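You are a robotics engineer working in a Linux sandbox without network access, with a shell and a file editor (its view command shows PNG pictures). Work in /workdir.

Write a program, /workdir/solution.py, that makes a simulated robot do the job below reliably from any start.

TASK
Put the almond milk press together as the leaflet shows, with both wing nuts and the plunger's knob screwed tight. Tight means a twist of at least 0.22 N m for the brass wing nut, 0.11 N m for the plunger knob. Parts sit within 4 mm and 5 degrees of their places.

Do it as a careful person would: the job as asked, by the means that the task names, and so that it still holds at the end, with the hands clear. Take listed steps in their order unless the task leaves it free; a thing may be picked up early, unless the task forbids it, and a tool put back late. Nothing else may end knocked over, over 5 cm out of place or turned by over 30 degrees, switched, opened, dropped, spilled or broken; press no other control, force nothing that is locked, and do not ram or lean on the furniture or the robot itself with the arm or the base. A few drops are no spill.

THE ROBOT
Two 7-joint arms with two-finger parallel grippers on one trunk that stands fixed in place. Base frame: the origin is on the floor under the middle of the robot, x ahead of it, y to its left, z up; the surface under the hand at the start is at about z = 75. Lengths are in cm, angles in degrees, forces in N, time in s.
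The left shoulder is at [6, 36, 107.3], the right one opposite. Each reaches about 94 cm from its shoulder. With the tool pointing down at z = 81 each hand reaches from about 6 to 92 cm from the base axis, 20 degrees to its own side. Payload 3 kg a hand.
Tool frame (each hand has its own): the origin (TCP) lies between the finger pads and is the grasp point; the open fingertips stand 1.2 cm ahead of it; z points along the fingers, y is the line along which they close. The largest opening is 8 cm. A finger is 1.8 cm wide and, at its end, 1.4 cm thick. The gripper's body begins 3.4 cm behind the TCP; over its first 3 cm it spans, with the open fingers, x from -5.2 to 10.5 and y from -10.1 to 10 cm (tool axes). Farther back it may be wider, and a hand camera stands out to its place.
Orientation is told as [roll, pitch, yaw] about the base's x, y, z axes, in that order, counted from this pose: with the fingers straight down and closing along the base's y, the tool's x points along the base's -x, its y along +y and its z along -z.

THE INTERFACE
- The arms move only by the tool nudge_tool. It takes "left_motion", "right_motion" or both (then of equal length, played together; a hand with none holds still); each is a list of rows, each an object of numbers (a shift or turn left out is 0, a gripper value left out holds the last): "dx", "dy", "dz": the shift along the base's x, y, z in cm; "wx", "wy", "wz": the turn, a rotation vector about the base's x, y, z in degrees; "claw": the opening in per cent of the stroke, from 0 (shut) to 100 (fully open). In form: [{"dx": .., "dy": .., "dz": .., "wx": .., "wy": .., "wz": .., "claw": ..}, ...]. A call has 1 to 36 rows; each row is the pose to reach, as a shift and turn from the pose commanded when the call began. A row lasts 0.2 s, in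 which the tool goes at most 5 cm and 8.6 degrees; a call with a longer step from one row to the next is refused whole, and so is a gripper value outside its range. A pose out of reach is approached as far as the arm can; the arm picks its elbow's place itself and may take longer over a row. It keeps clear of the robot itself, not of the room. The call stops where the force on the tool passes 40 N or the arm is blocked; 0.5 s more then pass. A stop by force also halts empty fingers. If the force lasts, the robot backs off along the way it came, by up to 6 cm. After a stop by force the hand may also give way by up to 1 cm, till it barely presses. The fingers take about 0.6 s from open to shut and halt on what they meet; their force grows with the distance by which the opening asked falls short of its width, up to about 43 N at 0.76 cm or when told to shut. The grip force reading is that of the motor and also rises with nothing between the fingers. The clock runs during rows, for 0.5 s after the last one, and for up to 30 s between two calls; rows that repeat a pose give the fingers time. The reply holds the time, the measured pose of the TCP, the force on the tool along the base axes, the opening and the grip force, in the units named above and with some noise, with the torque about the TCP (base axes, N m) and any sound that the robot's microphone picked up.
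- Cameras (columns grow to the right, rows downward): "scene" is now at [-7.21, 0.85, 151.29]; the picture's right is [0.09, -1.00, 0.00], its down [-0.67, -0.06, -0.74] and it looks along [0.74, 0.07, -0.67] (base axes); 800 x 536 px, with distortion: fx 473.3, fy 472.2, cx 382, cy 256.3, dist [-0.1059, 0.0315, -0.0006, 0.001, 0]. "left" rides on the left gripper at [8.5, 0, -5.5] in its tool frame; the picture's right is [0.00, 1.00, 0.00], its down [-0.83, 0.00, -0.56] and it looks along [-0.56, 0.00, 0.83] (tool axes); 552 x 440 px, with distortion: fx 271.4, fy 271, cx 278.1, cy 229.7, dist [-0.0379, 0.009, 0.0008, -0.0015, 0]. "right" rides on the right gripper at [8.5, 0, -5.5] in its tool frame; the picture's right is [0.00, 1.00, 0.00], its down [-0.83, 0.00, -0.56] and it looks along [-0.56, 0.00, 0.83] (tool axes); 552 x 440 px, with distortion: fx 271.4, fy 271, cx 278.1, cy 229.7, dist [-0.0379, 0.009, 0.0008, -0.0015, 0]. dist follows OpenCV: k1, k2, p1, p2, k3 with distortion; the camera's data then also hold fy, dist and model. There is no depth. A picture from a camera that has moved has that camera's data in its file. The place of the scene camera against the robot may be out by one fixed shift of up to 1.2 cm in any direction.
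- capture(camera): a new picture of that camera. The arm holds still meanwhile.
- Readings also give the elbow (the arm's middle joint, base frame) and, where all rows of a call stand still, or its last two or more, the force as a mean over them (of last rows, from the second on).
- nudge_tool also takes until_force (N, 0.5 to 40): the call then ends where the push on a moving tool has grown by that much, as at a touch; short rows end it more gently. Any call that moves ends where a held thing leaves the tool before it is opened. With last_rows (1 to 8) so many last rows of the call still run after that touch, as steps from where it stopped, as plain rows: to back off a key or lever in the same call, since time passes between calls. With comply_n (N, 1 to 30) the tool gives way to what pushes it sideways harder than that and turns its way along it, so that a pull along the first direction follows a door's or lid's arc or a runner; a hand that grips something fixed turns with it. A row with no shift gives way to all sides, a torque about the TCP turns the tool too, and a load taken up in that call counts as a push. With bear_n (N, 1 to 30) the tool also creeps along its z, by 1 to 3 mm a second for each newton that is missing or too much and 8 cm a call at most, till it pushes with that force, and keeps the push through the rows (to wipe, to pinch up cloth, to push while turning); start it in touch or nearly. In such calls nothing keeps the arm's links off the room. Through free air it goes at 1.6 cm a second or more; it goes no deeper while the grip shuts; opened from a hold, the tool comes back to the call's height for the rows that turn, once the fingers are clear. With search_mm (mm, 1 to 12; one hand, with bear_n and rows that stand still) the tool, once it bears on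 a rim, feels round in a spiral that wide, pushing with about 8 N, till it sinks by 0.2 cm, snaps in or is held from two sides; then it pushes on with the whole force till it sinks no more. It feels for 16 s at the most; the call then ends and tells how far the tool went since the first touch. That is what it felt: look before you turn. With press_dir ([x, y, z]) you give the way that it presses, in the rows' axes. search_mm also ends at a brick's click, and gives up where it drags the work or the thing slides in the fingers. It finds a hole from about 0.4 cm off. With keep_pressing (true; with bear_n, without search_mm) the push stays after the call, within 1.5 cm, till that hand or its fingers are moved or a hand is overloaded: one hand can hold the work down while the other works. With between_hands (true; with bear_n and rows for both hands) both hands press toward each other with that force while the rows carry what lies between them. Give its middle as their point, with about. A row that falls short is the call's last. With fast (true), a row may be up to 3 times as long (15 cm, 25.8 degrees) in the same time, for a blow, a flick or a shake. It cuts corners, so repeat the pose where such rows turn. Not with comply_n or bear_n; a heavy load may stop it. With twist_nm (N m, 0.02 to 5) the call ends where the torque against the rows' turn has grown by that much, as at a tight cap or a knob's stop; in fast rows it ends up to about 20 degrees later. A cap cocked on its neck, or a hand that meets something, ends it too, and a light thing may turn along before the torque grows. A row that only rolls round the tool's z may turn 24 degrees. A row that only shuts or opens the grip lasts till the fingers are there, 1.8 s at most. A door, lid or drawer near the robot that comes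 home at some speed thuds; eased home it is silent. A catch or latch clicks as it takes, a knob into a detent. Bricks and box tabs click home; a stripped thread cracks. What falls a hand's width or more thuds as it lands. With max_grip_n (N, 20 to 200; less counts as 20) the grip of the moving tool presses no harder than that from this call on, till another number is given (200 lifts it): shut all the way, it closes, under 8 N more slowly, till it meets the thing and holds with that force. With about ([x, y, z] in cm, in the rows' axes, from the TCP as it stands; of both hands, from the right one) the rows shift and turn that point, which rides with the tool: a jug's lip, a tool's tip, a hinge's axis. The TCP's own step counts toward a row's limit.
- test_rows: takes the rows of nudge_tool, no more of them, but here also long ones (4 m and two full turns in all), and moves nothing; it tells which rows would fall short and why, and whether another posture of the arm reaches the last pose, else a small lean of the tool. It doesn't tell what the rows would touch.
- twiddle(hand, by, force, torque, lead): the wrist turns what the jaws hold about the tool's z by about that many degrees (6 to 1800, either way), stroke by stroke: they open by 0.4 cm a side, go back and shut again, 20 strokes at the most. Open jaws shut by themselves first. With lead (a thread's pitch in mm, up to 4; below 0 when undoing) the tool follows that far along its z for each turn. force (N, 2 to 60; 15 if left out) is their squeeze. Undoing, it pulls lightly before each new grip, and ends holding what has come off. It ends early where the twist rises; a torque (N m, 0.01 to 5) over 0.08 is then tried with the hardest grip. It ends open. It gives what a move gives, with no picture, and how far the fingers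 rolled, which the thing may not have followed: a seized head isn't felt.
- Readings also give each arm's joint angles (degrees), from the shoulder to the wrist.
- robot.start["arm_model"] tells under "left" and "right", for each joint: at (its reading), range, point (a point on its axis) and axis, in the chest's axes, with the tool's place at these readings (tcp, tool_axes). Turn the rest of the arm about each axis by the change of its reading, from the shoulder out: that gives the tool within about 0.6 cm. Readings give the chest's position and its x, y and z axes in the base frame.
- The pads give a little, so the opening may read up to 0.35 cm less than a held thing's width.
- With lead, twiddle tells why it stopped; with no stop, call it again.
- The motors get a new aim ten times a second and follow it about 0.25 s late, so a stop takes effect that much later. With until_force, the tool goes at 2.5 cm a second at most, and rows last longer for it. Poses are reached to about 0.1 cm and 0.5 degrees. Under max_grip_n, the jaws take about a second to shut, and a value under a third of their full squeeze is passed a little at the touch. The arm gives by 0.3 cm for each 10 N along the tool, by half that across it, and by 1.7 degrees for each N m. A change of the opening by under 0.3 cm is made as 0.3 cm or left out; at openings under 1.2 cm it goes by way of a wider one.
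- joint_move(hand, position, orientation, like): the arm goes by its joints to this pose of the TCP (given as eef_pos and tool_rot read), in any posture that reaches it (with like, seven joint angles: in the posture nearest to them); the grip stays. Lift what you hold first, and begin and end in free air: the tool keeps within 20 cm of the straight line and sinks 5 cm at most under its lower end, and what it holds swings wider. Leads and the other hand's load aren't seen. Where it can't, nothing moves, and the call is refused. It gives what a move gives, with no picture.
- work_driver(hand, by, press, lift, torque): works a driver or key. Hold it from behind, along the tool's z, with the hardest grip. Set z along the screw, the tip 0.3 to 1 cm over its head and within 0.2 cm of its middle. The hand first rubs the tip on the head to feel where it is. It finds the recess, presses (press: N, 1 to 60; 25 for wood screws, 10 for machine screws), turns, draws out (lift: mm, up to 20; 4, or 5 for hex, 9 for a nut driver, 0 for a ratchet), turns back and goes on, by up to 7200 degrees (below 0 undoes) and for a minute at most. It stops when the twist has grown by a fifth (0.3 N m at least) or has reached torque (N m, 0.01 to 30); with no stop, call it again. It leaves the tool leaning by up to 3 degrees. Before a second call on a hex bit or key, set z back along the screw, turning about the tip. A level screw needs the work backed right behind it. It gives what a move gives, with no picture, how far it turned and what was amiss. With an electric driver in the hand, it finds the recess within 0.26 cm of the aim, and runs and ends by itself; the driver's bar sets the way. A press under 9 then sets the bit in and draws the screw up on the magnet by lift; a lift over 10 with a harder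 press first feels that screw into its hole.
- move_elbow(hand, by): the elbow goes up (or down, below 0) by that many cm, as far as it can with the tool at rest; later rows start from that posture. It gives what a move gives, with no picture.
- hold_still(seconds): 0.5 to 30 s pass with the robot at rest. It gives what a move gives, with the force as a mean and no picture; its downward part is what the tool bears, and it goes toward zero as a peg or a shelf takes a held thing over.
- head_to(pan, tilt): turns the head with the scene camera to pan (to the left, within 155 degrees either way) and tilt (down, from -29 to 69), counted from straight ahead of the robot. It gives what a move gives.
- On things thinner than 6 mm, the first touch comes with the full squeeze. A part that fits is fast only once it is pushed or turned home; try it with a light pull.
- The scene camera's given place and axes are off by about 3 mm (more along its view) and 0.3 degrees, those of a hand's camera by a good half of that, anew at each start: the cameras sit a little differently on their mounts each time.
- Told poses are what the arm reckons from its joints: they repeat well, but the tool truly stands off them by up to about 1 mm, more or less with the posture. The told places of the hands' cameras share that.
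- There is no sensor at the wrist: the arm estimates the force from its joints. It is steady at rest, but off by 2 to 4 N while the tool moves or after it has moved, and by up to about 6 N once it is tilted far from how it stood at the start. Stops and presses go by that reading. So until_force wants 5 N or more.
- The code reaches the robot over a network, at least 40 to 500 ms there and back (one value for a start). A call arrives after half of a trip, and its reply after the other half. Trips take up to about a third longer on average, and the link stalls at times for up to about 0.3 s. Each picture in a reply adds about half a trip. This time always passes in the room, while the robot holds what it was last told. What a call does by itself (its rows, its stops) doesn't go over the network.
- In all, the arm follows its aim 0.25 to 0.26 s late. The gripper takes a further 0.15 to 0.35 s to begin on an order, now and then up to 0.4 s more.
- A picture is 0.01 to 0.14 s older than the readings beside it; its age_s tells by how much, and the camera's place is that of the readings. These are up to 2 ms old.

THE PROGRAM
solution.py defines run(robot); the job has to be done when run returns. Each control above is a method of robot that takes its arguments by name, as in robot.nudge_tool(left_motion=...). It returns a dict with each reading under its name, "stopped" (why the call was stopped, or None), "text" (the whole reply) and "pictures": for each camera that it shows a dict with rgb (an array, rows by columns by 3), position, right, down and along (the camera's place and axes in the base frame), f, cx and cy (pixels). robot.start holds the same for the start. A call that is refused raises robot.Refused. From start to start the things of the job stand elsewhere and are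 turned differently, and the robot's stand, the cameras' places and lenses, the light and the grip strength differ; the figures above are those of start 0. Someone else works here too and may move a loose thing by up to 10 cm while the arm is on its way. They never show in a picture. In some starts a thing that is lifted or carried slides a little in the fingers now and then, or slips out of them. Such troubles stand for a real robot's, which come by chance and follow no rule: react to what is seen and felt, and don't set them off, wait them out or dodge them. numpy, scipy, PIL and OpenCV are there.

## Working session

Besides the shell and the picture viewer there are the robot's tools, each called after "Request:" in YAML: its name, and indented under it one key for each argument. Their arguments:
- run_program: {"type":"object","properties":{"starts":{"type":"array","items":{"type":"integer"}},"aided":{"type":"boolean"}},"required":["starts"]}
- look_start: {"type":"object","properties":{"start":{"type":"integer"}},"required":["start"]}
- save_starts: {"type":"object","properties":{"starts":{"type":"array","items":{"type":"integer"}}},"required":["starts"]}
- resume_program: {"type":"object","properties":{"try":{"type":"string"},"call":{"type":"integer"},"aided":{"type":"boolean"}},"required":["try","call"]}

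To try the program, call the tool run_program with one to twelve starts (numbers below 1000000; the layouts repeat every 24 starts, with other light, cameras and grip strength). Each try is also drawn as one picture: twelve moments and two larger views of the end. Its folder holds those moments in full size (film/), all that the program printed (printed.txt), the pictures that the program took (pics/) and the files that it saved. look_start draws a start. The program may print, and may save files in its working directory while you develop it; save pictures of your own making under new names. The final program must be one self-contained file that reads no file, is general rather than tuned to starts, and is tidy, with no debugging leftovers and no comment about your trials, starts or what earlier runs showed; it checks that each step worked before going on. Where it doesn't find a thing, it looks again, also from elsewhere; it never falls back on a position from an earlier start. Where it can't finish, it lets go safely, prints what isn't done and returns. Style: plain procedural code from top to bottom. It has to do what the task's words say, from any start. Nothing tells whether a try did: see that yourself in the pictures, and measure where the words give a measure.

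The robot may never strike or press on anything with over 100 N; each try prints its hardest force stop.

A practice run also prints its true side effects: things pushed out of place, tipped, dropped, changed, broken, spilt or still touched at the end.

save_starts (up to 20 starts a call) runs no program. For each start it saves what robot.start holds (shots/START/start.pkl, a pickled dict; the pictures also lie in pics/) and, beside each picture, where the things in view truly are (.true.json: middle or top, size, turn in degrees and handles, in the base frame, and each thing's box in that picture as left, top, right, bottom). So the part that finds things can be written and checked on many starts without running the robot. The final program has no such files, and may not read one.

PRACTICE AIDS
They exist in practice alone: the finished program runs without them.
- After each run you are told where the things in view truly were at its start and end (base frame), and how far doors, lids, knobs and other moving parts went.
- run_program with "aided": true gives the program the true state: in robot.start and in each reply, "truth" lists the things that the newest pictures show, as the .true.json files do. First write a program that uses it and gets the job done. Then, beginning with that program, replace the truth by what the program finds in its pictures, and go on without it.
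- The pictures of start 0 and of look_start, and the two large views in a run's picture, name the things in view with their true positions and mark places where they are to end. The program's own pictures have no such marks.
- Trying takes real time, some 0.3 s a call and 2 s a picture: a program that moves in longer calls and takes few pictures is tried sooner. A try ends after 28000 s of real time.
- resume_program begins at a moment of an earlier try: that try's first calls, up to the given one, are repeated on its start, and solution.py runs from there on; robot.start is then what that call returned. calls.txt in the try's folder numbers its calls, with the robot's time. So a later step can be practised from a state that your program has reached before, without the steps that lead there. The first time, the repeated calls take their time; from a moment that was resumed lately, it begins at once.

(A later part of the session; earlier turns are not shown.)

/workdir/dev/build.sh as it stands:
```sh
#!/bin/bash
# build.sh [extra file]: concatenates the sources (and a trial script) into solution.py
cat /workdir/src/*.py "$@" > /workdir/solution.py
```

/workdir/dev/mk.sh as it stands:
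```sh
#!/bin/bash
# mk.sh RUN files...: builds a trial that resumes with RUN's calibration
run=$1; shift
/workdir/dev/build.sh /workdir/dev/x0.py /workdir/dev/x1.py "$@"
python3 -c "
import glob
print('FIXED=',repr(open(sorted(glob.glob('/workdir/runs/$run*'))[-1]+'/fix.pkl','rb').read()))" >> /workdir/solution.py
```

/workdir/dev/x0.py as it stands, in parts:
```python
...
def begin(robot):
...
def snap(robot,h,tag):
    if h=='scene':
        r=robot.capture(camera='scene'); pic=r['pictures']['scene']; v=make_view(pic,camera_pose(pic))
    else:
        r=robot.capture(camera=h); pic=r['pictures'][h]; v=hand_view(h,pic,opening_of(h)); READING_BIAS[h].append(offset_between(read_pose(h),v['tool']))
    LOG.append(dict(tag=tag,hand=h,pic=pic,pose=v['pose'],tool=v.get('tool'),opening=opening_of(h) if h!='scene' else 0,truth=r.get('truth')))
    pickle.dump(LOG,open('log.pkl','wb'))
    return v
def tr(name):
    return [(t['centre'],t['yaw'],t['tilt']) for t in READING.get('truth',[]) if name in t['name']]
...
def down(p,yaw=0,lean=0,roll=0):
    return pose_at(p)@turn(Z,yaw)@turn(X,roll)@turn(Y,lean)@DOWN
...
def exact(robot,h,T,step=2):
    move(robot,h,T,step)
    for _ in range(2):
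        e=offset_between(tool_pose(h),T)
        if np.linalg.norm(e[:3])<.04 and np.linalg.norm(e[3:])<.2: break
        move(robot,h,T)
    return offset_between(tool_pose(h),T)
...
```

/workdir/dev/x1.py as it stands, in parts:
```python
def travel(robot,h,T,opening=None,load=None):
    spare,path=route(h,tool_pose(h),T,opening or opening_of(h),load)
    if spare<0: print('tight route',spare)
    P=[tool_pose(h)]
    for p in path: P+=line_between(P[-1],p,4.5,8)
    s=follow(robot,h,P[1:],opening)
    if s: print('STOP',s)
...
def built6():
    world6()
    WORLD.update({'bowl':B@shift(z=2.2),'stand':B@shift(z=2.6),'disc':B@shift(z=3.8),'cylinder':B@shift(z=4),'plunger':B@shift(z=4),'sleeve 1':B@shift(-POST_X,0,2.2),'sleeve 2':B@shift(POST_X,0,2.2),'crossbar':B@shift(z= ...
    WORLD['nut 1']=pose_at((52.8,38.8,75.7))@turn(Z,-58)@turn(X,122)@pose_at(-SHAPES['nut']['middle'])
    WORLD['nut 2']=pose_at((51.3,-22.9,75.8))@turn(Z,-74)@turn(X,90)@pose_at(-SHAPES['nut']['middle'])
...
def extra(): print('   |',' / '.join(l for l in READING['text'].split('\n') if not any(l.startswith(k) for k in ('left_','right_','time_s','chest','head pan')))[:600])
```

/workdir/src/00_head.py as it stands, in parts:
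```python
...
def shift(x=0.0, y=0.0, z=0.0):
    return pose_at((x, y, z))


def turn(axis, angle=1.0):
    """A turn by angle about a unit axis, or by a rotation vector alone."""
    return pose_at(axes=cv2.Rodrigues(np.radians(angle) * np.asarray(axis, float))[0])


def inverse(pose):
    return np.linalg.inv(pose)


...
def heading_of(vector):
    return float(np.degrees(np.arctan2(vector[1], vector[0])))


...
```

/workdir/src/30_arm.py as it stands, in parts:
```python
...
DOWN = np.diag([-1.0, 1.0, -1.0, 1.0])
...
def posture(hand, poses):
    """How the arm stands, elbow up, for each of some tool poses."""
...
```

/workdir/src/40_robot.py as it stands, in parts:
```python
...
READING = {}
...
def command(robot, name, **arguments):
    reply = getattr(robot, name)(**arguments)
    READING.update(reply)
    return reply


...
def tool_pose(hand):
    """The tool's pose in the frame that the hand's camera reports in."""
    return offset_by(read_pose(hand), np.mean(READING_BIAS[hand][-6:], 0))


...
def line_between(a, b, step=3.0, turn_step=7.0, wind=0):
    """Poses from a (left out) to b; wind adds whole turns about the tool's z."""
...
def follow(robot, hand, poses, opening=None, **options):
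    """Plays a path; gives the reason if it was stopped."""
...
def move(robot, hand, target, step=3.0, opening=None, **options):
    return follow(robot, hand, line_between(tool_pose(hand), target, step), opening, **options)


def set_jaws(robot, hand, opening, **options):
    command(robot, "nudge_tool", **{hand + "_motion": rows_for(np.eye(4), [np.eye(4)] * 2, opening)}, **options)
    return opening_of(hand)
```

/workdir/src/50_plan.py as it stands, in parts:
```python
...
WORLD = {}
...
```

Request:
resume_program:
  try: "010_start6"
  call: 178
  aided: true

```text
start 6: the program ran to its end; ended at 311 s after 34 calls; force stops 0; side effects: press nut1 is still touched; picture: runs/012_start6/film.png
truly, at the start (base frame, cm): press base middle [70.0, 0.0, 84.0], turned -90.0 degrees; milk bowl middle [75.6, 22.7, 78.2], turned -90.0 degrees; white sieve stand middle [55.4, 4.1, 76.0], turned 122.0 degrees; sieve disc middle [56.1, -39.3, 76.8], turned 148.0 degrees; perforated cylinder middle [82.2, -10.7, 78.7], turned -5.0 degrees; plunger middle [79.4, -34.0, 84.4], turned -44.0 degrees; walnut crossbar middle [68.8, 40.5, 76.8], turned 0.0 degrees; black spacer sleeve middle [71.8, 33.0, 82.4], turned -90.0 degrees; black spacer sleeve middle [68.3, -30.0, 82.4], turned -90.0 degrees; plunger knob middle [68.5, -39.7, 77.8], turned 23.0 degrees; brass wing nut middle [52.8, 38.8, 75.7], turned -58.0 degrees; brass wing nut middle [51.3, -22.9, 75.8], turned -74.0 degrees; drying board middle [68.8, 29.5, 76.5], turned -90.0 degrees; drying board middle [68.8, -29.5, 76.5], turned -90.0 degrees; lid middle [98.5, 27.5, 84.9], turned -75.0 degrees; press leaflet middle [99.1, -0.5, 88.3], turned -89.0 degrees
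truly, at the end (base frame, cm): press base middle [70.1, -0.1, 84.0], turned -89.0 degrees; milk bowl middle [70.1, -0.1, 79.5], turned -119.0 degrees; white sieve stand middle [70.2, 0.0, 78.6], turned 61.0 degrees; perforated cylinder middle [70.1, 0.0, 82.7], turned -35.0 degrees; plunger middle [70.2, 0.0, 87.4], turned -73.0 degrees; walnut crossbar middle [70.2, 0.0, 90.8], turned -90.0 degrees; black spacer sleeve middle [70.1, 7.7, 83.6], turned -179.0 degrees; black spacer sleeve middle [70.1, -7.8, 83.6], turned -119.0 degrees; plunger knob middle [68.5, -39.7, 77.8], turned 23.0 degrees; brass wing nut middle [52.8, 38.8, 75.7], turned -58.0 degrees; brass wing nut middle [70.2, -7.9, 93.3], turned 167.0 degrees; drying board middle [68.8, -29.5, 76.5], turned -90.0 degrees; press leaflet middle [99.1, -0.5, 88.3], turned -89.0 degrees; drying board middle [68.8, 29.5, 76.5], turned -90.0 degrees; small dish middle [98.5, -34.5, 76.3], turned -90.0 degrees
err [ 0.05 -0.08  0.03  0.38 -0.08 -0.36]
grip t 283.5 [69.98 -7.74 94.26] yaw -164.8 F [1.0, -2.3, 0.1] Mz 0.14 w 3.55 g 35.5  []
   | right joints allow a turn about the tool's z of: [230.0, -130.0]
fwd0 t 286.1 [70.05 -7.99 94.16] yaw 14.9 F [-1.2, -5.8, -0.4] Mz 0.05 w 3.55 g 34.7  []
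  back t 291.1 [70.03 -7.78 94.24] yaw -164.8 F [1.6, -1.8, 0.3] Mz -0.19 w 3.55 g 34.8  []
([70.1, -7.9, 93.3], 14.0, 0) [([70.1, -0.1, 84.0], -90.0, 0)]
fwd1 t 292.3 [70.08 -7.77 94.23] yaw 168.5 F [0.3, -0.8, -0.5] Mz -0.02 w 3.55 g 34.9 stopped in row 3 (right hand): the torque grew by the amount asked; th []
([70.1, -7.9, 93.3], -12.0, 0) [([70.1, -0.1, 84.0], -90.0, 0)]
step0 t 293.5 [70.09 -7.78 94.22] yaw 158.7 F [1.9, -1.6, -0.1] Mz -0.05 w 3.55 g 34.6  []
step1 t 294.5 [70.11 -7.79 94.22] yaw 148.3 F [1.3, -2.7, -0.9] Mz -0.1 w 3.55 g 34.7  []
step2 t 295.5 [70.11 -7.81 94.22] yaw 138.5 F [4.6, -0.2, -1.2] Mz 0.04 w 3.55 g 34.9  []
step3 t 296.6 [70.06 -7.83 94.22] yaw 128.6 F [0.6, -3.6, 0.1] Mz 0.01 w 3.55 g 35.1  []
step4 t 297.6 [70.07 -7.85 94.21] yaw 118.3 F [-0.8, -3.9, 0.0] Mz 0.18 w 3.55 g 35.1  []
step5 t 298.5 [70.08 -7.87 94.21] yaw 108.4 F [-0.7, -3.7, -1.2] Mz 0.01 w 3.55 g 35.1  []
([70.0, -7.9, 93.3], -73.0, 0) [([70.0, -0.1, 84.0], -90.0, 0)]
step6 t 299.7 [70.07 -7.89 94.19] yaw 98.5 F [0.6, -4.0, -1.1] Mz 0.11 w 3.55 g 35.0  []
step7 t 300.7 [70.07 -7.91 94.19] yaw 88.7 F [-0.5, -4.5, -0.3] Mz 0.06 w 3.55 g 34.8  []
step8 t 301.7 [70.07 -7.92 94.18] yaw 78.3 F [-0.7, -5.8, -0.9] Mz -0.03 w 3.55 g 34.7  []
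step9 t 302.7 [70.08 -7.93 94.19] yaw 68.4 F [-0.5, -6.9, -0.6] Mz -0.05 w 3.55 g 35.0  []
step10 t 303.7 [70.08 -7.96 94.19] yaw 58.2 F [-0.3, -6.1, -1.9] Mz -0.19 w 3.55 g 34.7  []
step11 t 304.7 [70.09 -7.97 94.19] yaw 48.3 F [-1.4, -6.5, -1.0] Mz 0.05 w 3.55 g 35.2  []
([70.1, -7.9, 93.3], -133.0, 0) [([70.0, -0.1, 84.0], -90.0, 0)]
step12 t 305.8 [70.08 -7.93 94.23] yaw 38.5 F [-1.4, -7.7, -1.3] Mz -0.07 w 3.55 g 35.1  []
step13 t 306.8 [70.08 -7.98 94.19] yaw 28.5 F [-0.1, -6.6, -1.1] Mz 0.05 w 3.55 g 35.3  []
step14 t 307.8 [70.07 -7.98 94.2 ] yaw 18.4 F [-0.3, -5.7, -0.5] Mz 0.12 w 3.55 g 35.0  []
step15 t 308.9 [70.07 -8.   94.19] yaw 8.6 F [-2.5, -6.4, -0.8] Mz 0.15 w 3.55 g 34.9  []
step16 t 309.9 [70.06 -7.98 94.2 ] yaw -1.7 F [0.2, -7.3, -1.3] Mz 0.01 w 3.55 g 34.4  []
step17 t 310.9 [70.05 -7.99 94.18] yaw -11.8 F [0.0, -7.2, -0.3] Mz 0.15 w 3.55 g 35.2  []
([70.2, -7.9, 93.3], 167.0, 0) [([70.1, -0.1, 84.0], -89.0, 0)]
```

```bash
cd /workdir; cat $(ls -d runs/* | tail -1)/printed.txt | cut -c1-300 | head -40
```

```text
err [ 0.05 -0.08  0.03  0.38 -0.08 -0.36]
grip t 283.5 [69.98 -7.74 94.26] yaw -164.8 F [1.0, -2.3, 0.1] Mz 0.14 w 3.55 g 35.5  []
   | right joints allow a turn about the tool's z of: [230.0, -130.0]
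fwd0 t 286.1 [70.05 -7.99 94.16] yaw 14.9 F [-1.2, -5.8, -0.4] Mz 0.05 w 3.55 g 34.7  []
  back t 291.1 [70.03 -7.78 94.24] yaw -164.8 F [1.6, -1.8, 0.3] Mz -0.19 w 3.55 g 34.8  []
([70.1, -7.9, 93.3], 14.0, 0) [([70.1, -0.1, 84.0], -90.0, 0)]
fwd1 t 292.3 [70.08 -7.77 94.23] yaw 168.5 F [0.3, -0.8, -0.5] Mz -0.02 w 3.55 g 34.9 stopped in row 3 (right hand): the torque grew by the amount asked; th []
([70.1, -7.9, 93.3], -12.0, 0) [([70.1, -0.1, 84.0], -90.0, 0)]
step0 t 293.5 [70.09 -7.78 94.22] yaw 158.7 F [1.9, -1.6, -0.1] Mz -0.05 w 3.55 g 34.6  []
step1 t 294.5 [70.11 -7.79 94.22] yaw 148.3 F [1.3, -2.7, -0.9] Mz -0.1 w 3.55 g 34.7  []
step2 t 295.5 [70.11 -7.81 94.22] yaw 138.5 F [4.6, -0.2, -1.2] Mz 0.04 w 3.55 g 34.9  []
step3 t 296.6 [70.06 -7.83 94.22] yaw 128.6 F [0.6, -3.6, 0.1] Mz 0.01 w 3.55 g 35.1  []
step4 t 297.6 [70.07 -7.85 94.21] yaw 118.3 F [-0.8, -3.9, 0.0] Mz 0.18 w 3.55 g 35.1  []
step5 t 298.5 [70.08 -7.87 94.21] yaw 108.4 F [-0.7, -3.7, -1.2] Mz 0.01 w 3.55 g 35.1  []
([70.0, -7.9, 93.3], -73.0, 0) [([70.0, -0.1, 84.0], -90.0, 0)]
step6 t 299.7 [70.07 -7.89 94.19] yaw 98.5 F [0.6, -4.0, -1.1] Mz 0.11 w 3.55 g 35.0  []
step7 t 300.7 [70.07 -7.91 94.19] yaw 88.7 F [-0.5, -4.5, -0.3] Mz 0.06 w 3.55 g 34.8  []
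step8 t 301.7 [70.07 -7.92 94.18] yaw 78.3 F [-0.7, -5.8, -0.9] Mz -0.03 w 3.55 g 34.7  []
step9 t 302.7 [70.08 -7.93 94.19] yaw 68.4 F [-0.5, -6.9, -0.6] Mz -0.05 w 3.55 g 35.0  []
step10 t 303.7 [70.08 -7.96 94.19] yaw 58.2 F [-0.3, -6.1, -1.9] Mz -0.19 w 3.55 g 34.7  []
step11 t 304.7 [70.09 -7.97 94.19] yaw 48.3 F [-1.4, -6.5, -1.0] Mz 0.05 w 3.55 g 35.2  []
([70.1, -7.9, 93.3], -133.0, 0) [([70.0, -0.1, 84.0], -90.0, 0)]
step12 t 305.8 [70.08 -7.93 94.23] yaw 38.5 F [-1.4, -7.7, -1.3] Mz -0.07 w 3.55 g 35.1  []
step13 t 306.8 [70.08 -7.98 94.19] yaw 28.5 F [-0.1, -6.6, -1.1] Mz 0.05 w 3.55 g 35.3  []
step14 t 307.8 [70.07 -7.98 94.2 ] yaw 18.4 F [-0.3, -5.7, -0.5] Mz 0.12 w 3.55 g 35.0  []
step15 t 308.9 [70.07 -8.   94.19] yaw 8.6 F [-2.5, -6.4, -0.8] Mz 0.15 w 3.55 g 34.9  []
step16 t 309.9 [70.06 -7.98 94.2 ] yaw -1.7 F [0.2, -7.3, -1.3] Mz 0.01 w 3.55 g 34.4  []
step17 t 310.9 [70.05 -7.99 94.18] yaw -11.8 F [0.0, -7.2, -0.3] Mz 0.15 w 3.55 g 35.2  []
([70.2, -7.9, 93.3], 167.0, 0) [([70.1, -0.1, 84.0], -89.0, 0)]
```

```bash
cd /workdir; tail -2 runs/012_start6/calls.txt; cat >> dev/x1.py <<'E'
def roll_rows(angle,n,dz=0,claw=None,dx=0,dy=0):
    return [dict(wz=angle*(i+1)/n,dz=dz*(i+1)/n,dx=float(dx),dy=float(dy),**({} if claw is None else dict(claw=claw))) for i in range(n)]
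def brief(h,tag):
    r=READING; print(tag,'t',r['time_s'],tool_pose(h)[:3,3],'yaw %.1f'%heading_of(tool_pose(h)[:3,1]),'F',r[h+'_ft_force'],'Mz',r[h+'_moment'][2],'w',r[h+'_grip_width'],'g',r[h+'_gripper_force'],(r['stopped'] or '')[:60],[l for l in r['text'].split('\n') if 'sound' in l or 'hear' in l or 'crack' in l])
def moments(robot,h,n): return np.array([command(robot,'hold_still',seconds=.5)[h+'_moment'][2] for _ in range(n)])
E
cat > dev/x2.py <<'E'
def run(robot):
    begin(robot); built6(); h='right'; name='nut 2'; M=h+'_motion'
    print('rest',moments(robot,h,10))
    def back(angle,d=(0,0)):
        n=int(np.ceil(angle/23)); rows=roll_rows(angle,n,dx=d[0],dy=d[1])
        command(robot,'nudge_tool',**{M:[dict(claw=62)]+rows+[rows[-1],dict(rows[-1],claw=0)]})
    back(180)
    for i in range(9):
        p0=tool_pose(h)[:2,3]
        command(robot,'nudge_tool',**{M:roll_rows(-180,8,-.0625)}); brief(h,'fwd%d'%i)
        back(180,(tool_pose(h)[:2,3]-p0)*.5)
    snap(robot,h,'near'); print(tr('nut')[-1],tr('base')); print('rest',moments(robot,h,6))
    for i in range(4):
        command(robot,'nudge_tool',**{M:roll_rows(-180,36,-.06)},twist_nm=.3); brief(h,'slow%d'%i)
        if READING['stopped']: break
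        back(180)
    snap(robot,h,'stop'); print(tr('nut')[-1],tr('base')); print('rest',moments(robot,h,5))
    for i in range(8):
        command(robot,'nudge_tool',**{M:roll_rows(-3,2)}); brief(h,'step%d'%i); m=moments(robot,h,4)
        snap(robot,h,'s'); print('    ',m,m.mean().round(2),tr('nut')[-1],tr('base'))
    set_jaws(robot,h,5.2); move(robot,h,shift(z=5)@tool_pose(h),1.5); snap(robot,h,'done')
E
dev/mk.sh 008 dev/x2.py
```

```text
211 310.9 s nudge_tool
212 311.0 s capture
```

Request:
resume_program:
  try: "012_start6"
  call: 211
  aided: true

```text
start 6: the program ran to its end; ended at 458 s after 94 calls; force stops 0; side effects: none; picture: runs/013_start6/film.png
truly, at the start (base frame, cm): press base middle [70.0, 0.0, 84.0], turned -90.0 degrees; milk bowl middle [75.6, 22.7, 78.2], turned -90.0 degrees; white sieve stand middle [55.4, 4.1, 76.0], turned 122.0 degrees; sieve disc middle [56.1, -39.3, 76.8], turned 148.0 degrees; perforated cylinder middle [82.2, -10.7, 78.7], turned -5.0 degrees; plunger middle [79.4, -34.0, 84.4], turned -44.0 degrees; walnut crossbar middle [68.8, 40.5, 76.8], turned 0.0 degrees; black spacer sleeve middle [71.8, 33.0, 82.4], turned -90.0 degrees; black spacer sleeve middle [68.3, -30.0, 82.4], turned -90.0 degrees; plunger knob middle [68.5, -39.7, 77.8], turned 23.0 degrees; brass wing nut middle [52.8, 38.8, 75.7], turned -58.0 degrees; brass wing nut middle [51.3, -22.9, 75.8], turned -74.0 degrees; drying board middle [68.8, 29.5, 76.5], turned -90.0 degrees; drying board middle [68.8, -29.5, 76.5], turned -90.0 degrees; lid middle [98.5, 27.5, 84.9], turned -75.0 degrees; press leaflet middle [99.1, -0.5, 88.3], turned -89.0 degrees
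truly, at the end (base frame, cm): press base middle [70.0, -0.4, 84.0], turned -91.0 degrees; milk bowl middle [70.1, -0.4, 79.4], turned -120.0 degrees; white sieve stand middle [70.1, -0.3, 78.6], turned 60.0 degrees; perforated cylinder middle [70.0, -0.3, 82.7], turned -36.0 degrees; plunger middle [70.1, -0.3, 87.4], turned -74.0 degrees; walnut crossbar middle [70.1, -0.3, 90.8], turned -91.0 degrees; black spacer sleeve middle [70.2, 7.4, 83.6], turned 180.0 degrees; black spacer sleeve middle [69.9, -8.1, 83.6], turned -120.0 degrees; plunger knob middle [68.5, -39.7, 77.8], turned 23.0 degrees; brass wing nut middle [52.8, 38.8, 75.7], turned -58.0 degrees; brass wing nut middle [70.0, -8.2, 92.6], turned 174.0 degrees; drying board middle [68.8, -29.5, 76.5], turned -90.0 degrees; press leaflet middle [99.1, -0.5, 88.3], turned -89.0 degrees; drying board middle [68.8, 29.5, 76.5], turned -90.0 degrees
3, -0.4] Mz -0.2 w 3.55 g 35.0  []
fwd2 t 344.3 [69.98 -8.14 94.04] yaw -12.0 F [2.5, -5.1, -0.3] Mz 0.03 w 3.55 g 35.5  []
fwd3 t 351.0 [69.93 -8.15 93.98] yaw -11.7 F [-0.7, -4.7, -1.4] Mz -0.01 w 3.55 g 35.0  []
fwd4 t 358.5 [69.9  -8.14 93.92] yaw -11.5 F [1.3, -1.7, -1.1] Mz -0.11 w 3.55 g 34.9  []
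fwd5 t 366.0 [69.89 -8.18 93.95] yaw -11.7 F [1.1, -4.8, 1.4] Mz -0.12 w 3.57 g 34.8  []
fwd6 t 372.6 [69.88 -8.17 93.81] yaw -11.7 F [1.0, -1.3, -0.7] Mz 0.15 w 3.55 g 35.2  []
fwd7 t 379.3 [69.93 -8.19 93.7 ] yaw -11.6 F [-0.9, -1.8, -1.4] Mz -0.11 w 3.55 g 34.6  []
fwd8 t 386.0 [69.93 -8.18 93.68] yaw -11.5 F [1.0, -1.9, -1.3] Mz -0.18 w 3.55 g 35.2  []
([70.0, -8.2, 92.7], -17.0, 0) [([70.0, -0.4, 84.0], -90.0, 0)]
rest [0.   0.01 0.02 0.01 0.   0.  ]
slow0 t 405.2 [69.92 -8.2  93.59] yaw 11.6 F [-0.8, -1.3, -1.2] Mz -0.11 w 3.55 g 35.0 stopped in row 32 (right hand): the torque grew by the amoun []
([70.0, -8.2, 92.6], -174.0, 0) [([70.0, -0.4, 84.0], -90.0, 0)]
rest [-0.06 -0.07 -0.05  0.01 -0.04]
step0 t 411.8 [69.91 -8.2  93.59] yaw 9.4 F [1.8, -0.6, -0.6] Mz 0.25 w 3.55 g 34.9  []
     [0.2  0.15 0.12 0.1 ] 0.14 ([70.0, -8.2, 92.6], -176.0, 0) [([70.0, -0.4, 84.0], -90.0, 0)]
step1 t 417.3 [69.89 -8.19 93.6 ] yaw 6.7 F [1.8, -0.9, -3.2] Mz 0.34 w 3.55 g 34.8  []
     [0.28 0.12 0.17 0.04] 0.15 ([70.0, -8.2, 92.6], -178.0, 0) [([70.0, -0.4, 84.0], -90.0, 0)]
step2 t 422.8 [69.87 -8.16 93.61] yaw 3.5 F [0.6, -1.1, -1.9] Mz 0.37 w 3.55 g 35.1  []
     [0.17 0.16 0.18 0.13] 0.16 ([69.9, -8.2, 92.6], -179.0, 0) [([70.0, -0.4, 84.0], -90.0, 0)]
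step3 t 428.3 [69.85 -8.18 93.6 ] yaw 0.5 F [0.5, -0.4, -1.6] Mz 0.33 w 3.55 g 35.4  []
     [0.16 0.17 0.15 0.11] 0.15 ([69.9, -8.2, 92.6], 179.0, 0) [([70.0, -0.4, 84.0], -90.0, 0)]
step4 t 433.8 [69.86 -8.17 93.61] yaw -2.4 F [-2.1, -2.1, 0.0] Mz 0.34 w 3.55 g 34.9  []
     [0.25 0.17 0.18 0.17] 0.19 ([69.9, -8.2, 92.6], 178.0, 0) [([70.0, -0.4, 84.0], -91.0, 0)]
step5 t 439.2 [69.84 -8.2  93.61] yaw -5.3 F [-3.8, -1.8, -0.3] Mz 0.47 w 3.55 g 35.1  []
     [0.38 0.28 0.23 0.21] 0.28 ([70.0, -8.2, 92.6], 176.0, 0) [([70.0, -0.4, 84.0], -91.0, 0)]
step6 t 444.7 [69.84 -8.2  93.61] yaw -8.0 F [-3.0, -3.0, -0.7] Mz 0.4 w 3.55 g 34.6  []
     [0.36 0.27 0.19 0.16] 0.25 ([69.9, -8.2, 92.6], 175.0, 0) [([70.0, -0.4, 84.0], -91.0, 0)]
step7 t 450.2 [69.84 -8.21 93.61] yaw -11.8 F [-2.6, -1.7, -1.9] Mz 0.24 w 3.55 g 34.6  []
     [0.17 0.14 0.13 0.09] 0.13 ([70.0, -8.2, 92.6], 174.0, 0) [([70.0, -0.4, 84.0], -91.0, 0)]
```

```bash
cd /workdir; head -5 runs/013_start6/printed.txt; cat > dev/x2.py <<'E'
def run(robot):
    begin(robot); built6(); h='right'; M=h+'_motion'
    def back(angle,claw=62,dz=0):
        n=int(np.ceil(angle/23)); rows=roll_rows(angle,n,dz)
        command(robot,'nudge_tool',**{M:[dict(claw=claw)]+rows+[rows[-1],dict(rows[-1],claw=0)]})
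    def tell(): 
        snap(robot,h,'s'); print('     nut',tr('nut')[-1:],'base',tr('base'),'knob',tr('knob'),'plunger',[t for t in tr('plunger') if t[0][2]<90 and abs(t[0][1])<5])
    back(180)
    for i in range(9):
        command(robot,'nudge_tool',**{M:roll_rows(-180,8,-.0625)}); brief(h,'fwd%d'%i); back(180)
    tell()
    for tq in (.3,.45,.6,.8):
        command(robot,'nudge_tool',**{M:roll_rows(-180,36,-.06) if tq<.4 else roll_rows(-20,8)},twist_nm=tq); brief(h,'slow %s'%tq); tell()
    set_jaws(robot,h,5.2); tell()
    yaw=tr('nut')[-1][1]; T=tool_pose(h); d=(yaw-heading_of(T[:3,1])+90)%180-90; move(robot,h,T@turn(Z,-d)); set_jaws(robot,h,0); brief(h,'regrip')
    for i in range(5):
        command(robot,'nudge_tool',**{M:roll_rows(3,1)}); brief(h,'undo')
    tell()
    set_jaws(robot,h,5.2); move(robot,h,shift(z=5)@tool_pose(h),1.5); tell()
    c,yaw,_=tr('base')[0]; B2=shift(c[0],c[1],75)@turn(Z,yaw)
    T=down((68.5,-39.7,78.9),0)
    for k,(dx,lean) in enumerate(((-8,-20),(0,0))):
        travel(robot,h,down((68.5+dx,-39.7,83),0,lean),5.8); snap(robot,h,'knob pre')
    exact(robot,h,T); snap(robot,h,'knob at'); set_jaws(robot,h,0); brief(h,'knob'); move(robot,h,shift(z=4)@T,1); snap(robot,h,'knob held')
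    G=down((c[0]+.03,c[1]+.03,95.8+2.9),100)
    travel(robot,h,shift(z=2)@G,None,('knob',inverse(T)@WORLD['knob'])); exact(robot,h,shift(z=.6)@G); snap(robot,h,'knob hover')
    move(robot,h,shift(z=-2)@G,.15,until_force=6); brief(h,'down'); tell()
    for i in range(3):
        command(robot,'nudge_tool',**{M:roll_rows(-270,12,-.09)}); brief(h,'kfwd%d'%i); tell(); back(270,66)
    for i in range(3):
        command(robot,'nudge_tool',**{M:roll_rows(-270,12)},bear_n=10); brief(h,'kbear%d'%i); tell(); back(270,66)
    for i in range(5):
        command(robot,'nudge_tool',**{M:roll_rows(-270,24)},bear_n=20,twist_nm=.3); brief(h,'kbear20 %d'%i); tell()
        if READING['stopped']: break
        back(270,66)
    set_jaws(robot,h,5.8); move(robot,h,shift(z=5)@tool_pose(h),1.5); tell()
    travel(robot,h,down((58,-2,100),0,-25)); snap(robot,h,'all')
E
dev/mk.sh 008 dev/x2.py
```

```text
rest [0.17 0.18 0.18 0.2  0.17 0.19 0.19 0.19 0.18 0.17]
fwd0 t 329.1 [70.02 -7.98 94.28] yaw -11.9 F [-0.9, -9.0, 0.4] Mz -0.2 w 3.55 g 35.0  []
fwd1 t 336.7 [69.98 -8.05 94.22] yaw -11.8 F [-0.4, -8.3, -0.4] Mz -0.2 w 3.55 g 35.0  []
fwd2 t 344.3 [69.98 -8.14 94.04] yaw -12.0 F [2.5, -5.1, -0.3] Mz 0.03 w 3.55 g 35.5  []
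fwd3 t 351.0 [69.93 -8.15 93.98] yaw -11.7 F [-0.7, -4.7, -1.4] Mz -0.01 w 3.55 g 35.0  []
```

Request:
resume_program:
  try: "012_start6"
  call: 211
  aided: true

```text
start 6: the program ran to its end; ended at 552 s after 97 calls; force stops 0; side effects: none; picture: runs/014_start6/film.png
truly, at the start (base frame, cm): press base middle [70.0, 0.0, 84.0], turned -90.0 degrees; milk bowl middle [75.6, 22.7, 78.2], turned -90.0 degrees; white sieve stand middle [55.4, 4.1, 76.0], turned 122.0 degrees; sieve disc middle [56.1, -39.3, 76.8], turned 148.0 degrees; perforated cylinder middle [82.2, -10.7, 78.7], turned -5.0 degrees; plunger middle [79.4, -34.0, 84.4], turned -44.0 degrees; walnut crossbar middle [68.8, 40.5, 76.8], turned 0.0 degrees; black spacer sleeve middle [71.8, 33.0, 82.4], turned -90.0 degrees; black spacer sleeve middle [68.3, -30.0, 82.4], turned -90.0 degrees; plunger knob middle [68.5, -39.7, 77.8], turned 23.0 degrees; brass wing nut middle [52.8, 38.8, 75.7], turned -58.0 degrees; brass wing nut middle [51.3, -22.9, 75.8], turned -74.0 degrees; drying board middle [68.8, 29.5, 76.5], turned -90.0 degrees; drying board middle [68.8, -29.5, 76.5], turned -90.0 degrees; lid middle [98.5, 27.5, 84.9], turned -75.0 degrees; press leaflet middle [99.1, -0.5, 88.3], turned -89.0 degrees
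truly, at the end (base frame, cm): press base middle [70.6, -0.2, 84.0], turned -89.0 degrees; milk bowl middle [70.7, -0.2, 79.4], turned -120.0 degrees; white sieve stand middle [70.7, -0.1, 78.6], turned 59.0 degrees; perforated cylinder middle [70.8, -0.1, 82.7], turned -38.0 degrees; plunger middle [70.7, -0.1, 87.4], turned 116.0 degrees; walnut crossbar middle [70.6, -0.2, 90.8], turned -90.0 degrees; black spacer sleeve middle [70.5, 7.6, 83.6], turned -179.0 degrees; black spacer sleeve middle [70.6, -7.9, 83.6], turned -119.0 degrees; plunger knob middle [70.7, -0.1, 96.7], turned 70.0 degrees; brass wing nut middle [52.8, 38.8, 75.7], turned -58.0 degrees; brass wing nut middle [70.7, -8.0, 92.6], turned -161.0 degrees; press leaflet middle [99.1, -0.5, 88.3], turned -89.0 degrees; drying board middle [68.8, -29.5, 76.5], turned -90.0 degrees; drying board middle [68.8, 29.5, 76.5], turned -90.0 degrees; lid middle [98.5, 27.5, 84.9], turned -75.0 degrees; carob jar middle [98.5, 27.5, 80.1], turned -75.0 degrees
kfwd2 t 455.5 [70.55 -0.16 98.42] yaw -27.4 F [1.0, -0.4, -1.7] Mz -0.17 w 3.72 g 34.5  []
     nut [([52.8, 38.8, 75.7], -58.0, 122)] base [([70.5, -0.2, 84.0], -89.0, 0)] knob [([70.6, -0.2, 97.1], 93.0, 0)] plunger [([70.6, -0.2, 87.4], 133.0, 0)]
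kbear0 t 464.6 [70.59 -0.09 98.29] yaw -26.2 F [0.2, 0.8, 9.4] Mz 0.09 w 3.74 g 35.3  []
     nut [([52.8, 38.8, 75.7], -58.0, 122)] base [([70.5, -0.2, 84.0], -89.0, 0)] knob [([70.6, -0.2, 96.9], -176.0, 0)] plunger [([70.6, -0.1, 87.4], 132.0, 0)]
kbear1 t 474.5 [70.57 -0.07 97.6 ] yaw -25.8 F [0.7, -0.5, 9.4] Mz 0.09 w 3.82 g 34.8  []
     nut [([52.8, 38.8, 75.7], -58.0, 122)] base [([70.5, -0.2, 84.0], -89.0, 0)] knob [([70.6, -0.2, 96.8], -85.0, 0)] plunger [([70.6, -0.2, 87.4], 131.0, 0)]
kbear2 t 484.2 [70.52 -0.08 96.84] yaw -25.8 F [0.2, -1.1, 7.8] Mz -0.04 w 3.82 g 34.6  []
     nut [([52.8, 38.8, 75.7], -58.0, 122)] base [([70.5, -0.2, 84.0], -89.0, 0)] knob [([70.6, -0.1, 96.8], 4.0, 0)] plunger [([70.6, -0.1, 87.4], 128.0, 0)]
kbear20 0 t 497.6 [70.59 -0.06 95.46] yaw -25.9 F [-2.6, -0.2, 18.6] Mz -0.02 w 2.15 g 35.1  []
     nut [([52.8, 38.8, 75.7], -58.0, 122)] base [([70.5, -0.2, 84.0], -89.0, 0)] knob [([70.7, -0.1, 96.7], 92.0, 0)] plunger [([70.7, -0.1, 87.4], 114.0, 0)]
kbear20 1 t 508.6 [70.57 -0.13 94.92] yaw -25.1 F [-2.6, -3.2, 17.7] Mz 0.03 w 2.19 g 34.8  []
     nut [([52.8, 38.8, 75.7], -58.0, 122)] base [([70.5, -0.2, 84.0], -89.0, 0)] knob [([70.7, -0.1, 96.6], 72.0, 0)] plunger [([70.7, -0.1, 87.4], 114.0, 0)]
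kbear20 2 t 522.7 [70.58 -0.1  94.93] yaw -25.4 F [-4.4, -3.9, 19.9] Mz 0.01 w 2.17 g 34.4  []
     nut [([52.8, 38.8, 75.7], -58.0, 122)] base [([70.5, -0.2, 84.0], -89.0, 0)] knob [([70.7, -0.1, 96.6], 70.0, 0)] plunger [([70.7, -0.1, 87.4], 113.0, 0)]
kbear20 3 t 533.8 [70.62 -0.06 94.92] yaw -25.6 F [-2.3, -0.4, 17.0] Mz -0.05 w 2.17 g 35.1  []
     nut [([52.8, 38.8, 75.7], -58.0, 122)] base [([70.5, -0.2, 84.0], -89.0, 0)] knob [([70.7, -0.1, 96.6], 68.0, 0)] plunger [([70.7, -0.1, 87.4], 113.0, 0)]
kbear20 4 t 546.9 [70.61 -0.1  94.95] yaw -20.9 F [0.9, -1.9, -0.1] Mz -0.06 w 2.13 g 35.3 stopped in row 24 (right hand): the torque grew by the amoun []
     nut [([52.8, 38.8, 75.7], -58.0, 122)] base [([70.6, -0.2, 84.0], -89.0, 0)] knob [([70.7, -0.1, 96.7], 70.0, 0)] plunger [([70.7, -0.1, 87.4], 116.0, 0)]
     nut [([52.8, 38.8, 75.7], -58.0, 122)] base [([70.6, -0.2, 84.0], -89.0, 0)] knob [([70.7, -0.1, 96.7], 70.0, 0)] plunger [([70.7, -0.1, 87.4], 116.0, 0)]
```

```bash
cd /workdir; cat $(ls -d runs/* | tail -1)/printed.txt | cut -c1-260 | sed 's/stopped in //' | head -70
```

```text
fwd0 t 318.4 [70.02 -8.03 94.28] yaw -11.8 F [-1.2, -8.2, 0.6] Mz -0.12 w 3.55 g 34.7  []
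fwd1 t 326.2 [70.1  -8.12 94.17] yaw -11.9 F [-0.7, -9.3, -0.9] Mz -0.07 w 3.55 g 35.2  []
fwd2 t 333.4 [70.04 -8.1  94.14] yaw -11.8 F [-0.2, -7.6, -0.5] Mz -0.09 w 3.55 g 34.7  []
fwd3 t 341.2 [70.09 -8.19 94.17] yaw -11.7 F [-1.2, -9.6, 3.7] Mz -0.11 w 3.55 g 35.1  []
fwd4 t 348.9 [70.02 -8.19 94.03] yaw -11.7 F [-1.2, -8.4, -0.1] Mz -0.09 w 3.55 g 34.5  []
fwd5 t 356.4 [70.07 -8.22 94.07] yaw -11.6 F [-1.6, -11.0, 3.5] Mz 0.03 w 3.57 g 35.0  []
fwd6 t 363.9 [70.13 -8.17 94.01] yaw -11.5 F [-0.9, -10.1, 3.6] Mz -0.08 w 3.55 g 34.6  []
fwd7 t 371.5 [70.06 -8.17 93.97] yaw -11.7 F [-2.0, -9.4, 0.9] Mz -0.06 w 3.55 g 35.0  []
fwd8 t 379.6 [70.12 -8.23 93.93] yaw -11.6 F [0.4, -9.4, 2.4] Mz -0.09 w 3.55 g 34.9  []
     nut [([70.2, -8.2, 92.7], -14.0, 0)] base [([70.2, -0.4, 84.0], -90.0, 0)] knob [([68.5, -39.7, 77.8], 23.0, 0)] plunger [([70.0, -0.3, 87.4], -73.0, 0)]
slow 0.3 t 393.6 [69.98 -8.02 93.55] yaw -2.8 F [-2.0, -3.4, -1.5] Mz -0.03 w 3.55 g 34.9 row 35 (right hand): the torque grew by the amoun []
     nut [([70.1, -7.8, 92.6], 179.0, 0)] base [([70.3, 0.0, 84.0], -91.0, 0)] knob [] plunger [([70.1, 0.2, 87.4], -75.0, 0)]
slow 0.45 t 394.9 [69.95 -7.98 93.58] yaw -6.1 F [4.2, -2.0, -0.5] Mz -0.12 w 3.55 g 35.4 row 3 (right hand): the torque grew by the amount []
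     nut [([70.1, -7.8, 92.6], 177.0, 0)] base [([70.3, 0.0, 84.0], -91.0, 0)] knob [([68.5, -39.7, 77.8], 23.0, 0)] plunger [([70.1, 0.2, 87.4], -75.0, 0)]
slow 0.6 t 398.1 [69.86 -7.94 93.6 ] yaw -25.4 F [-0.2, -1.9, -0.2] Mz 0.04 w 3.46 g 35.0  []
     nut [([70.1, -7.8, 92.6], 173.0, 0)] base [([70.3, 0.0, 84.0], -91.0, 0)] knob [([68.5, -39.7, 77.8], 23.0, 0)] plunger [([70.1, 0.2, 87.4], -75.0, 0)]
slow 0.8 t 400.2 [69.98 -8.18 93.59] yaw -39.0 F [3.1, -7.9, -0.1] Mz -0.34 w 2.19 g 34.6  []
     nut [([70.7, -7.9, 92.7], -176.0, 0)] base [([70.5, -0.1, 84.0], -89.0, 0)] knob [] plunger [([70.4, 0.0, 87.4], -72.0, 0)]
     nut [([70.7, -8.0, 92.6], -176.0, 0)] base [([70.5, -0.2, 84.0], -89.0, 0)] knob [([68.5, -39.7, 77.8], 23.0, 0)] plunger [([70.4, -0.1, 87.4], -72.0, 0)]
regrip t 406.1 [69.93 -7.87 93.7 ] yaw 4.4 F [4.0, -1.6, -0.1] Mz -0.02 w 3.55 g 35.3  []
undo t 406.9 [69.93 -7.87 93.7 ] yaw 7.2 F [6.0, -0.4, -0.1] Mz -0.24 w 3.55 g 34.8  []
undo t 407.7 [69.94 -7.87 93.69] yaw 10.2 F [4.5, -0.4, 0.1] Mz -0.27 w 3.55 g 35.0  []
undo t 408.5 [69.95 -7.87 93.68] yaw 13.3 F [5.8, -0.5, 1.1] Mz -0.2 w 3.55 g 35.2  []
undo t 409.3 [69.96 -7.87 93.68] yaw 16.5 F [3.2, -1.9, 1.2] Mz -0.16 w 3.55 g 35.1  []
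undo t 410.1 [69.97 -7.87 93.67] yaw 19.2 F [5.6, -1.5, -0.3] Mz -0.2 w 3.55 g 35.0  []
     nut [([70.1, -8.0, 92.8], -161.0, 2)] base [([70.2, -0.2, 84.2], -89.0, 2)] knob [([68.5, -39.7, 77.8], 23.0, 0)] plunger [([70.0, -0.1, 87.6], -72.0, 2)]
     nut [([70.6, -8.0, 92.6], -161.0, 0)] base [([70.5, -0.2, 84.0], -89.0, 0)] knob [] plunger [([70.3, -0.1, 87.4], -73.0, 0)]
knob t 424.7 [ 68.48 -39.7   78.88] yaw 89.9 F [1.5, -1.1, -2.0] Mz -0.12 w 3.8 g 34.9  []
down t 436.3 [70.56 -0.11 98.65] yaw -169.7 F [2.1, -1.3, -0.2] Mz -0.1 w 3.8 g 34.8 row 8 (right hand): the force on the tool changed []
     nut [([70.6, -8.0, 92.6], -161.0, 0)] base [([70.5, -0.2, 84.0], -89.0, 0)] knob [([70.7, -0.2, 97.6], 124.0, 0)] plunger [([70.3, -0.1, 87.4], -73.0, 0)]
kfwd0 t 439.1 [70.57 -0.15 98.63] yaw -26.6 F [0.2, -1.8, 2.7] Mz -0.11 w 3.8 g 34.7  []
     nut [([70.6, -8.0, 92.6], -161.0, 0)] base [([70.5, -0.2, 84.0], -89.0, 0)] knob [([70.7, -0.1, 97.6], -93.0, 0)] plunger [([70.3, -0.1, 87.4], -73.0, 0)]
kfwd1 t 447.7 [70.55 -0.1  98.53] yaw -27.3 F [0.2, -0.7, 0.4] Mz 0.12 w 3.72 g 34.7  []
     nut [([52.8, 38.8, 75.7], -58.0, 122)] base [([70.5, -0.2, 84.0], -89.0, 0)] knob [([70.5, -0.3, 97.1], 3.0, 1)] plunger [([70.6, -0.2, 87.4], -112.0, 1)]
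kfwd2 t 455.5 [70.55 -0.16 98.42] yaw -27.4 F [1.0, -0.4, -1.7] Mz -0.17 w 3.72 g 34.5  []
     nut [([52.8, 38.8, 75.7], -58.0, 122)] base [([70.5, -0.2, 84.0], -89.0, 0)] knob [([70.6, -0.2, 97.1], 93.0, 0)] plunger [([70.6, -0.2, 87.4], 133.0, 0)]
kbear0 t 464.6 [70.59 -0.09 98.29] yaw -26.2 F [0.2, 0.8, 9.4] Mz 0.09 w 3.74 g 35.3  []
     nut [([52.8, 38.8, 75.7], -58.0, 122)] base [([70.5, -0.2, 84.0], -89.0, 0)] knob [([70.6, -0.2, 96.9], -176.0, 0)] plunger [([70.6, -0.1, 87.4], 132.0, 0)]
kbear1 t 474.5 [70.57 -0.07 97.6 ] yaw -25.8 F [0.7, -0.5, 9.4] Mz 0.09 w 3.82 g 34.8  []
     nut [([52.8, 38.8, 75.7], -58.0, 122)] base [([70.5, -0.2, 84.0], -89.0, 0)] knob [([70.6, -0.2, 96.8], -85.0, 0)] plunger [([70.6, -0.2, 87.4], 131.0, 0)]
kbear2 t 484.2 [70.52 -0.08 96.84] yaw -25.8 F [0.2, -1.1, 7.8] Mz -0.04 w 3.82 g 34.6  []
     nut [([52.8, 38.8, 75.7], -58.0, 122)] base [([70.5, -0.2, 84.0], -89.0, 0)] knob [([70.6, -0.1, 96.8], 4.0, 0)] plunger [([70.6, -0.1, 87.4], 128.0, 0)]
kbear20 0 t 497.6 [70.59 -0.06 95.46] yaw -25.9 F [-2.6, -0.2, 18.6] Mz -0.02 w 2.15 g 35.1  []
     nut [([52.8, 38.8, 75.7], -58.0, 122)] base [([70.5, -0.2, 84.0], -89.0, 0)] knob [([70.7, -0.1, 96.7], 92.0, 0)] plunger [([70.7, -0.1, 87.4], 114.0, 0)]
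kbear20 1 t 508.6 [70.57 -0.13 94.92] yaw -25.1 F [-2.6, -3.2, 17.7] Mz 0.03 w 2.19 g 34.8  []
     nut [([52.8, 38.8, 75.7], -58.0, 122)] base [([70.5, -0.2, 84.0], -89.0, 0)] knob [([70.7, -0.1, 96.6], 72.0, 0)] plunger [([70.7, -0.1, 87.4], 114.0, 0)]
kbear20 2 t 522.7 [70.58 -0.1  94.93] yaw -25.4 F [-4.4, -3.9, 19.9] Mz 0.01 w 2.17 g 34.4  []
     nut [([52.8, 38.8, 75.7], -58.0, 122)] base [([70.5, -0.2, 84.0], -89.0, 0)] knob [([70.7, -0.1, 96.6], 70.0, 0)] plunger [([70.7, -0.1, 87.4], 113.0, 0)]
kbear20 3 t 533.8 [70.62 -0.06 94.92] yaw -25.6 F [-2.3, -0.4, 17.0] Mz -0.05 w 2.17 g 35.1  []
     nut [([52.8, 38.8, 75.7], -58.0, 122)] base [([70.5, -0.2, 84.0], -89.0, 0)] knob [([70.7, -0.1, 96.6], 68.0, 0)] plunger [([70.7, -0.1, 87.4], 113.0, 0)]
kbear20 4 t 546.9 [70.61 -0.1  94.95] yaw -20.9 F [0.9, -1.9, -0.1] Mz -0.06 w 2.13 g 35.3 row 24 (right hand): the torque grew by the amoun []
     nut [([52.8, 38.8, 75.7], -58.0, 122)] base [([70.6, -0.2, 84.0], -89.0, 0)] knob [([70.7, -0.1, 96.7], 70.0, 0)] plunger [([70.7, -0.1, 87.4], 116.0, 0)]
     nut [([52.8, 38.8, 75.7], -58.0, 122)] base [([70.6, -0.2, 84.0], -89.0, 0)] knob [([70.7, -0.1, 96.7], 70.0, 0)] plunger [([70.7, -0.1, 87.4], 116.0, 0)]
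```

```bash
cd /workdir; cat > dev/x2.py <<'E'
def run(robot):
    begin(robot); built6(); h='right'; M=h+'_motion'
    def tell(): 
        snap(robot,h,'s'); print('     nut',[t for t in tr('nut') if t[0][2]>90],'base',tr('base'),'knob',[t for t in tr('knob') if t[0][2]>90],'plunger',[t for t in tr('plunger') if t[0][2]<90 and abs(t[0][1])<5])
    def steps(n,angle,**o):
        m=[command(robot,'nudge_tool',**{M:roll_rows(angle,2)},**o)[h+'_moment'][2] for _ in range(n)]
        print('   steps',np.array(m),'mean %.2f'%np.mean(m)); brief(h,'   ')
    set_jaws(robot,h,5.2); tell(); c,yaw,_=tr('nut')[-1]
    # fork: tool x along the wings
    T=shift(c[0]-.08,c[1],c[2]-1.05+1.6)@turn(Z,yaw+180+20)@DOWN; print(posture(h,T[None])['roll'])
    path=line_between(tool_pose(h),T); 
    if posture(h,np.array(path))['roll'][-1]<-20: T=T@turn(Z,180)
    follow(robot,h,line_between(tool_pose(h),T,turn_step=20)); exact(robot,h,T); brief(h,'at'); extra(); tell()
    F=100*2.1/8
    command(robot,'nudge_tool',**{M:[dict(claw=F)]+roll_rows(-10,1)}); tell()
    for i in range(9):
        command(robot,'nudge_tool',**{M:roll_rows(-200,9,-.0625)},twist_nm=.45); brief(h,'fwd%d'%i)
        if i in(0,8): tell()
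        if READING['stopped']: break
        rows=roll_rows(200,9); command(robot,'nudge_tool',**{M:[dict(claw=62)]+rows+[dict(rows[-1],claw=F)]})
    steps(6,-3)
    for i in range(3):
        command(robot,'nudge_tool',**{M:roll_rows(-182,36,-.05)},twist_nm=.3); brief(h,'slow'); tell()
        if READING['stopped']: break
        rows=roll_rows(200,9); command(robot,'nudge_tool',**{M:[dict(claw=62)]+rows+[dict(rows[-1],claw=F)]})
    for k in range(5): steps(4,-2); tell()
    command(robot,'nudge_tool',**{M:roll_rows(25,3)}); set_jaws(robot,h,5.2); move(robot,h,shift(z=5)@tool_pose(h),1.5); tell()
    c,yaw,_=tr('base')[0]
    T=down((68.5,-39.7,78.9),0)
    travel(robot,h,shift(z=4)@T,5.8)
    exact(robot,h,T); set_jaws(robot,h,0); brief(h,'knob')
    move(robot,h,shift(z=-1)@T,.2,until_force=25); brief(h,'push'); command(robot,'hold_still',seconds=.5); brief(h,'push'); set_jaws(robot,h,5.8); brief(h,'open')
    exact(robot,h,T); set_jaws(robot,h,0); move(robot,h,shift(z=4)@T,1)
    G=down((c[0]+.03,c[1]+.03,95.8+2.9),100)
    travel(robot,h,shift(z=2)@G,None,('knob',inverse(T)@WORLD['knob'])); exact(robot,h,shift(z=.6)@G)
    move(robot,h,shift(z=-2)@G,.15,until_force=6); brief(h,'down'); tell()
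    command(robot,'nudge_tool',**{M:[dict(dx=0)]*3},bear_n=10,search_mm=2); brief(h,'search'); extra(); tell()
    def regrip(angle):
        set_jaws(robot,h,5.4); brief(h,'  opened'); k=[t for t in tr('knob') if t[0][2]>90][0][0]; dz=k[2]-1.8+2.9-tool_pose(h)[2,3]
        rows=roll_rows(angle,12,dz); command(robot,'nudge_tool',**{M:rows+[dict(rows[-1],claw=0)]}); brief(h,'  regrip')
    for i in range(3):
        command(robot,'nudge_tool',**{M:roll_rows(-270,12)},bear_n=8); brief(h,'kbear%d'%i); tell(); regrip(270)
    steps(6,-3,bear_n=8)
    for i in range(4):
        command(robot,'nudge_tool',**{M:roll_rows(-250,30)},bear_n=15,twist_nm=.25); brief(h,'kbear15 %d'%i); tell()
        if READING['stopped']: break
        regrip(250)
    for n in (10,20,30):
        regrip(60); steps(6,-10,bear_n=n); tell()
    set_jaws(robot,h,5.8); move(robot,h,shift(z=5)@tool_pose(h),1.5); tell()
    travel(robot,h,down((58,-2,100),0,-25)); snap(robot,h,'all')
E
dev/mk.sh 008 dev/x2.py
```

```text
(no output)
```

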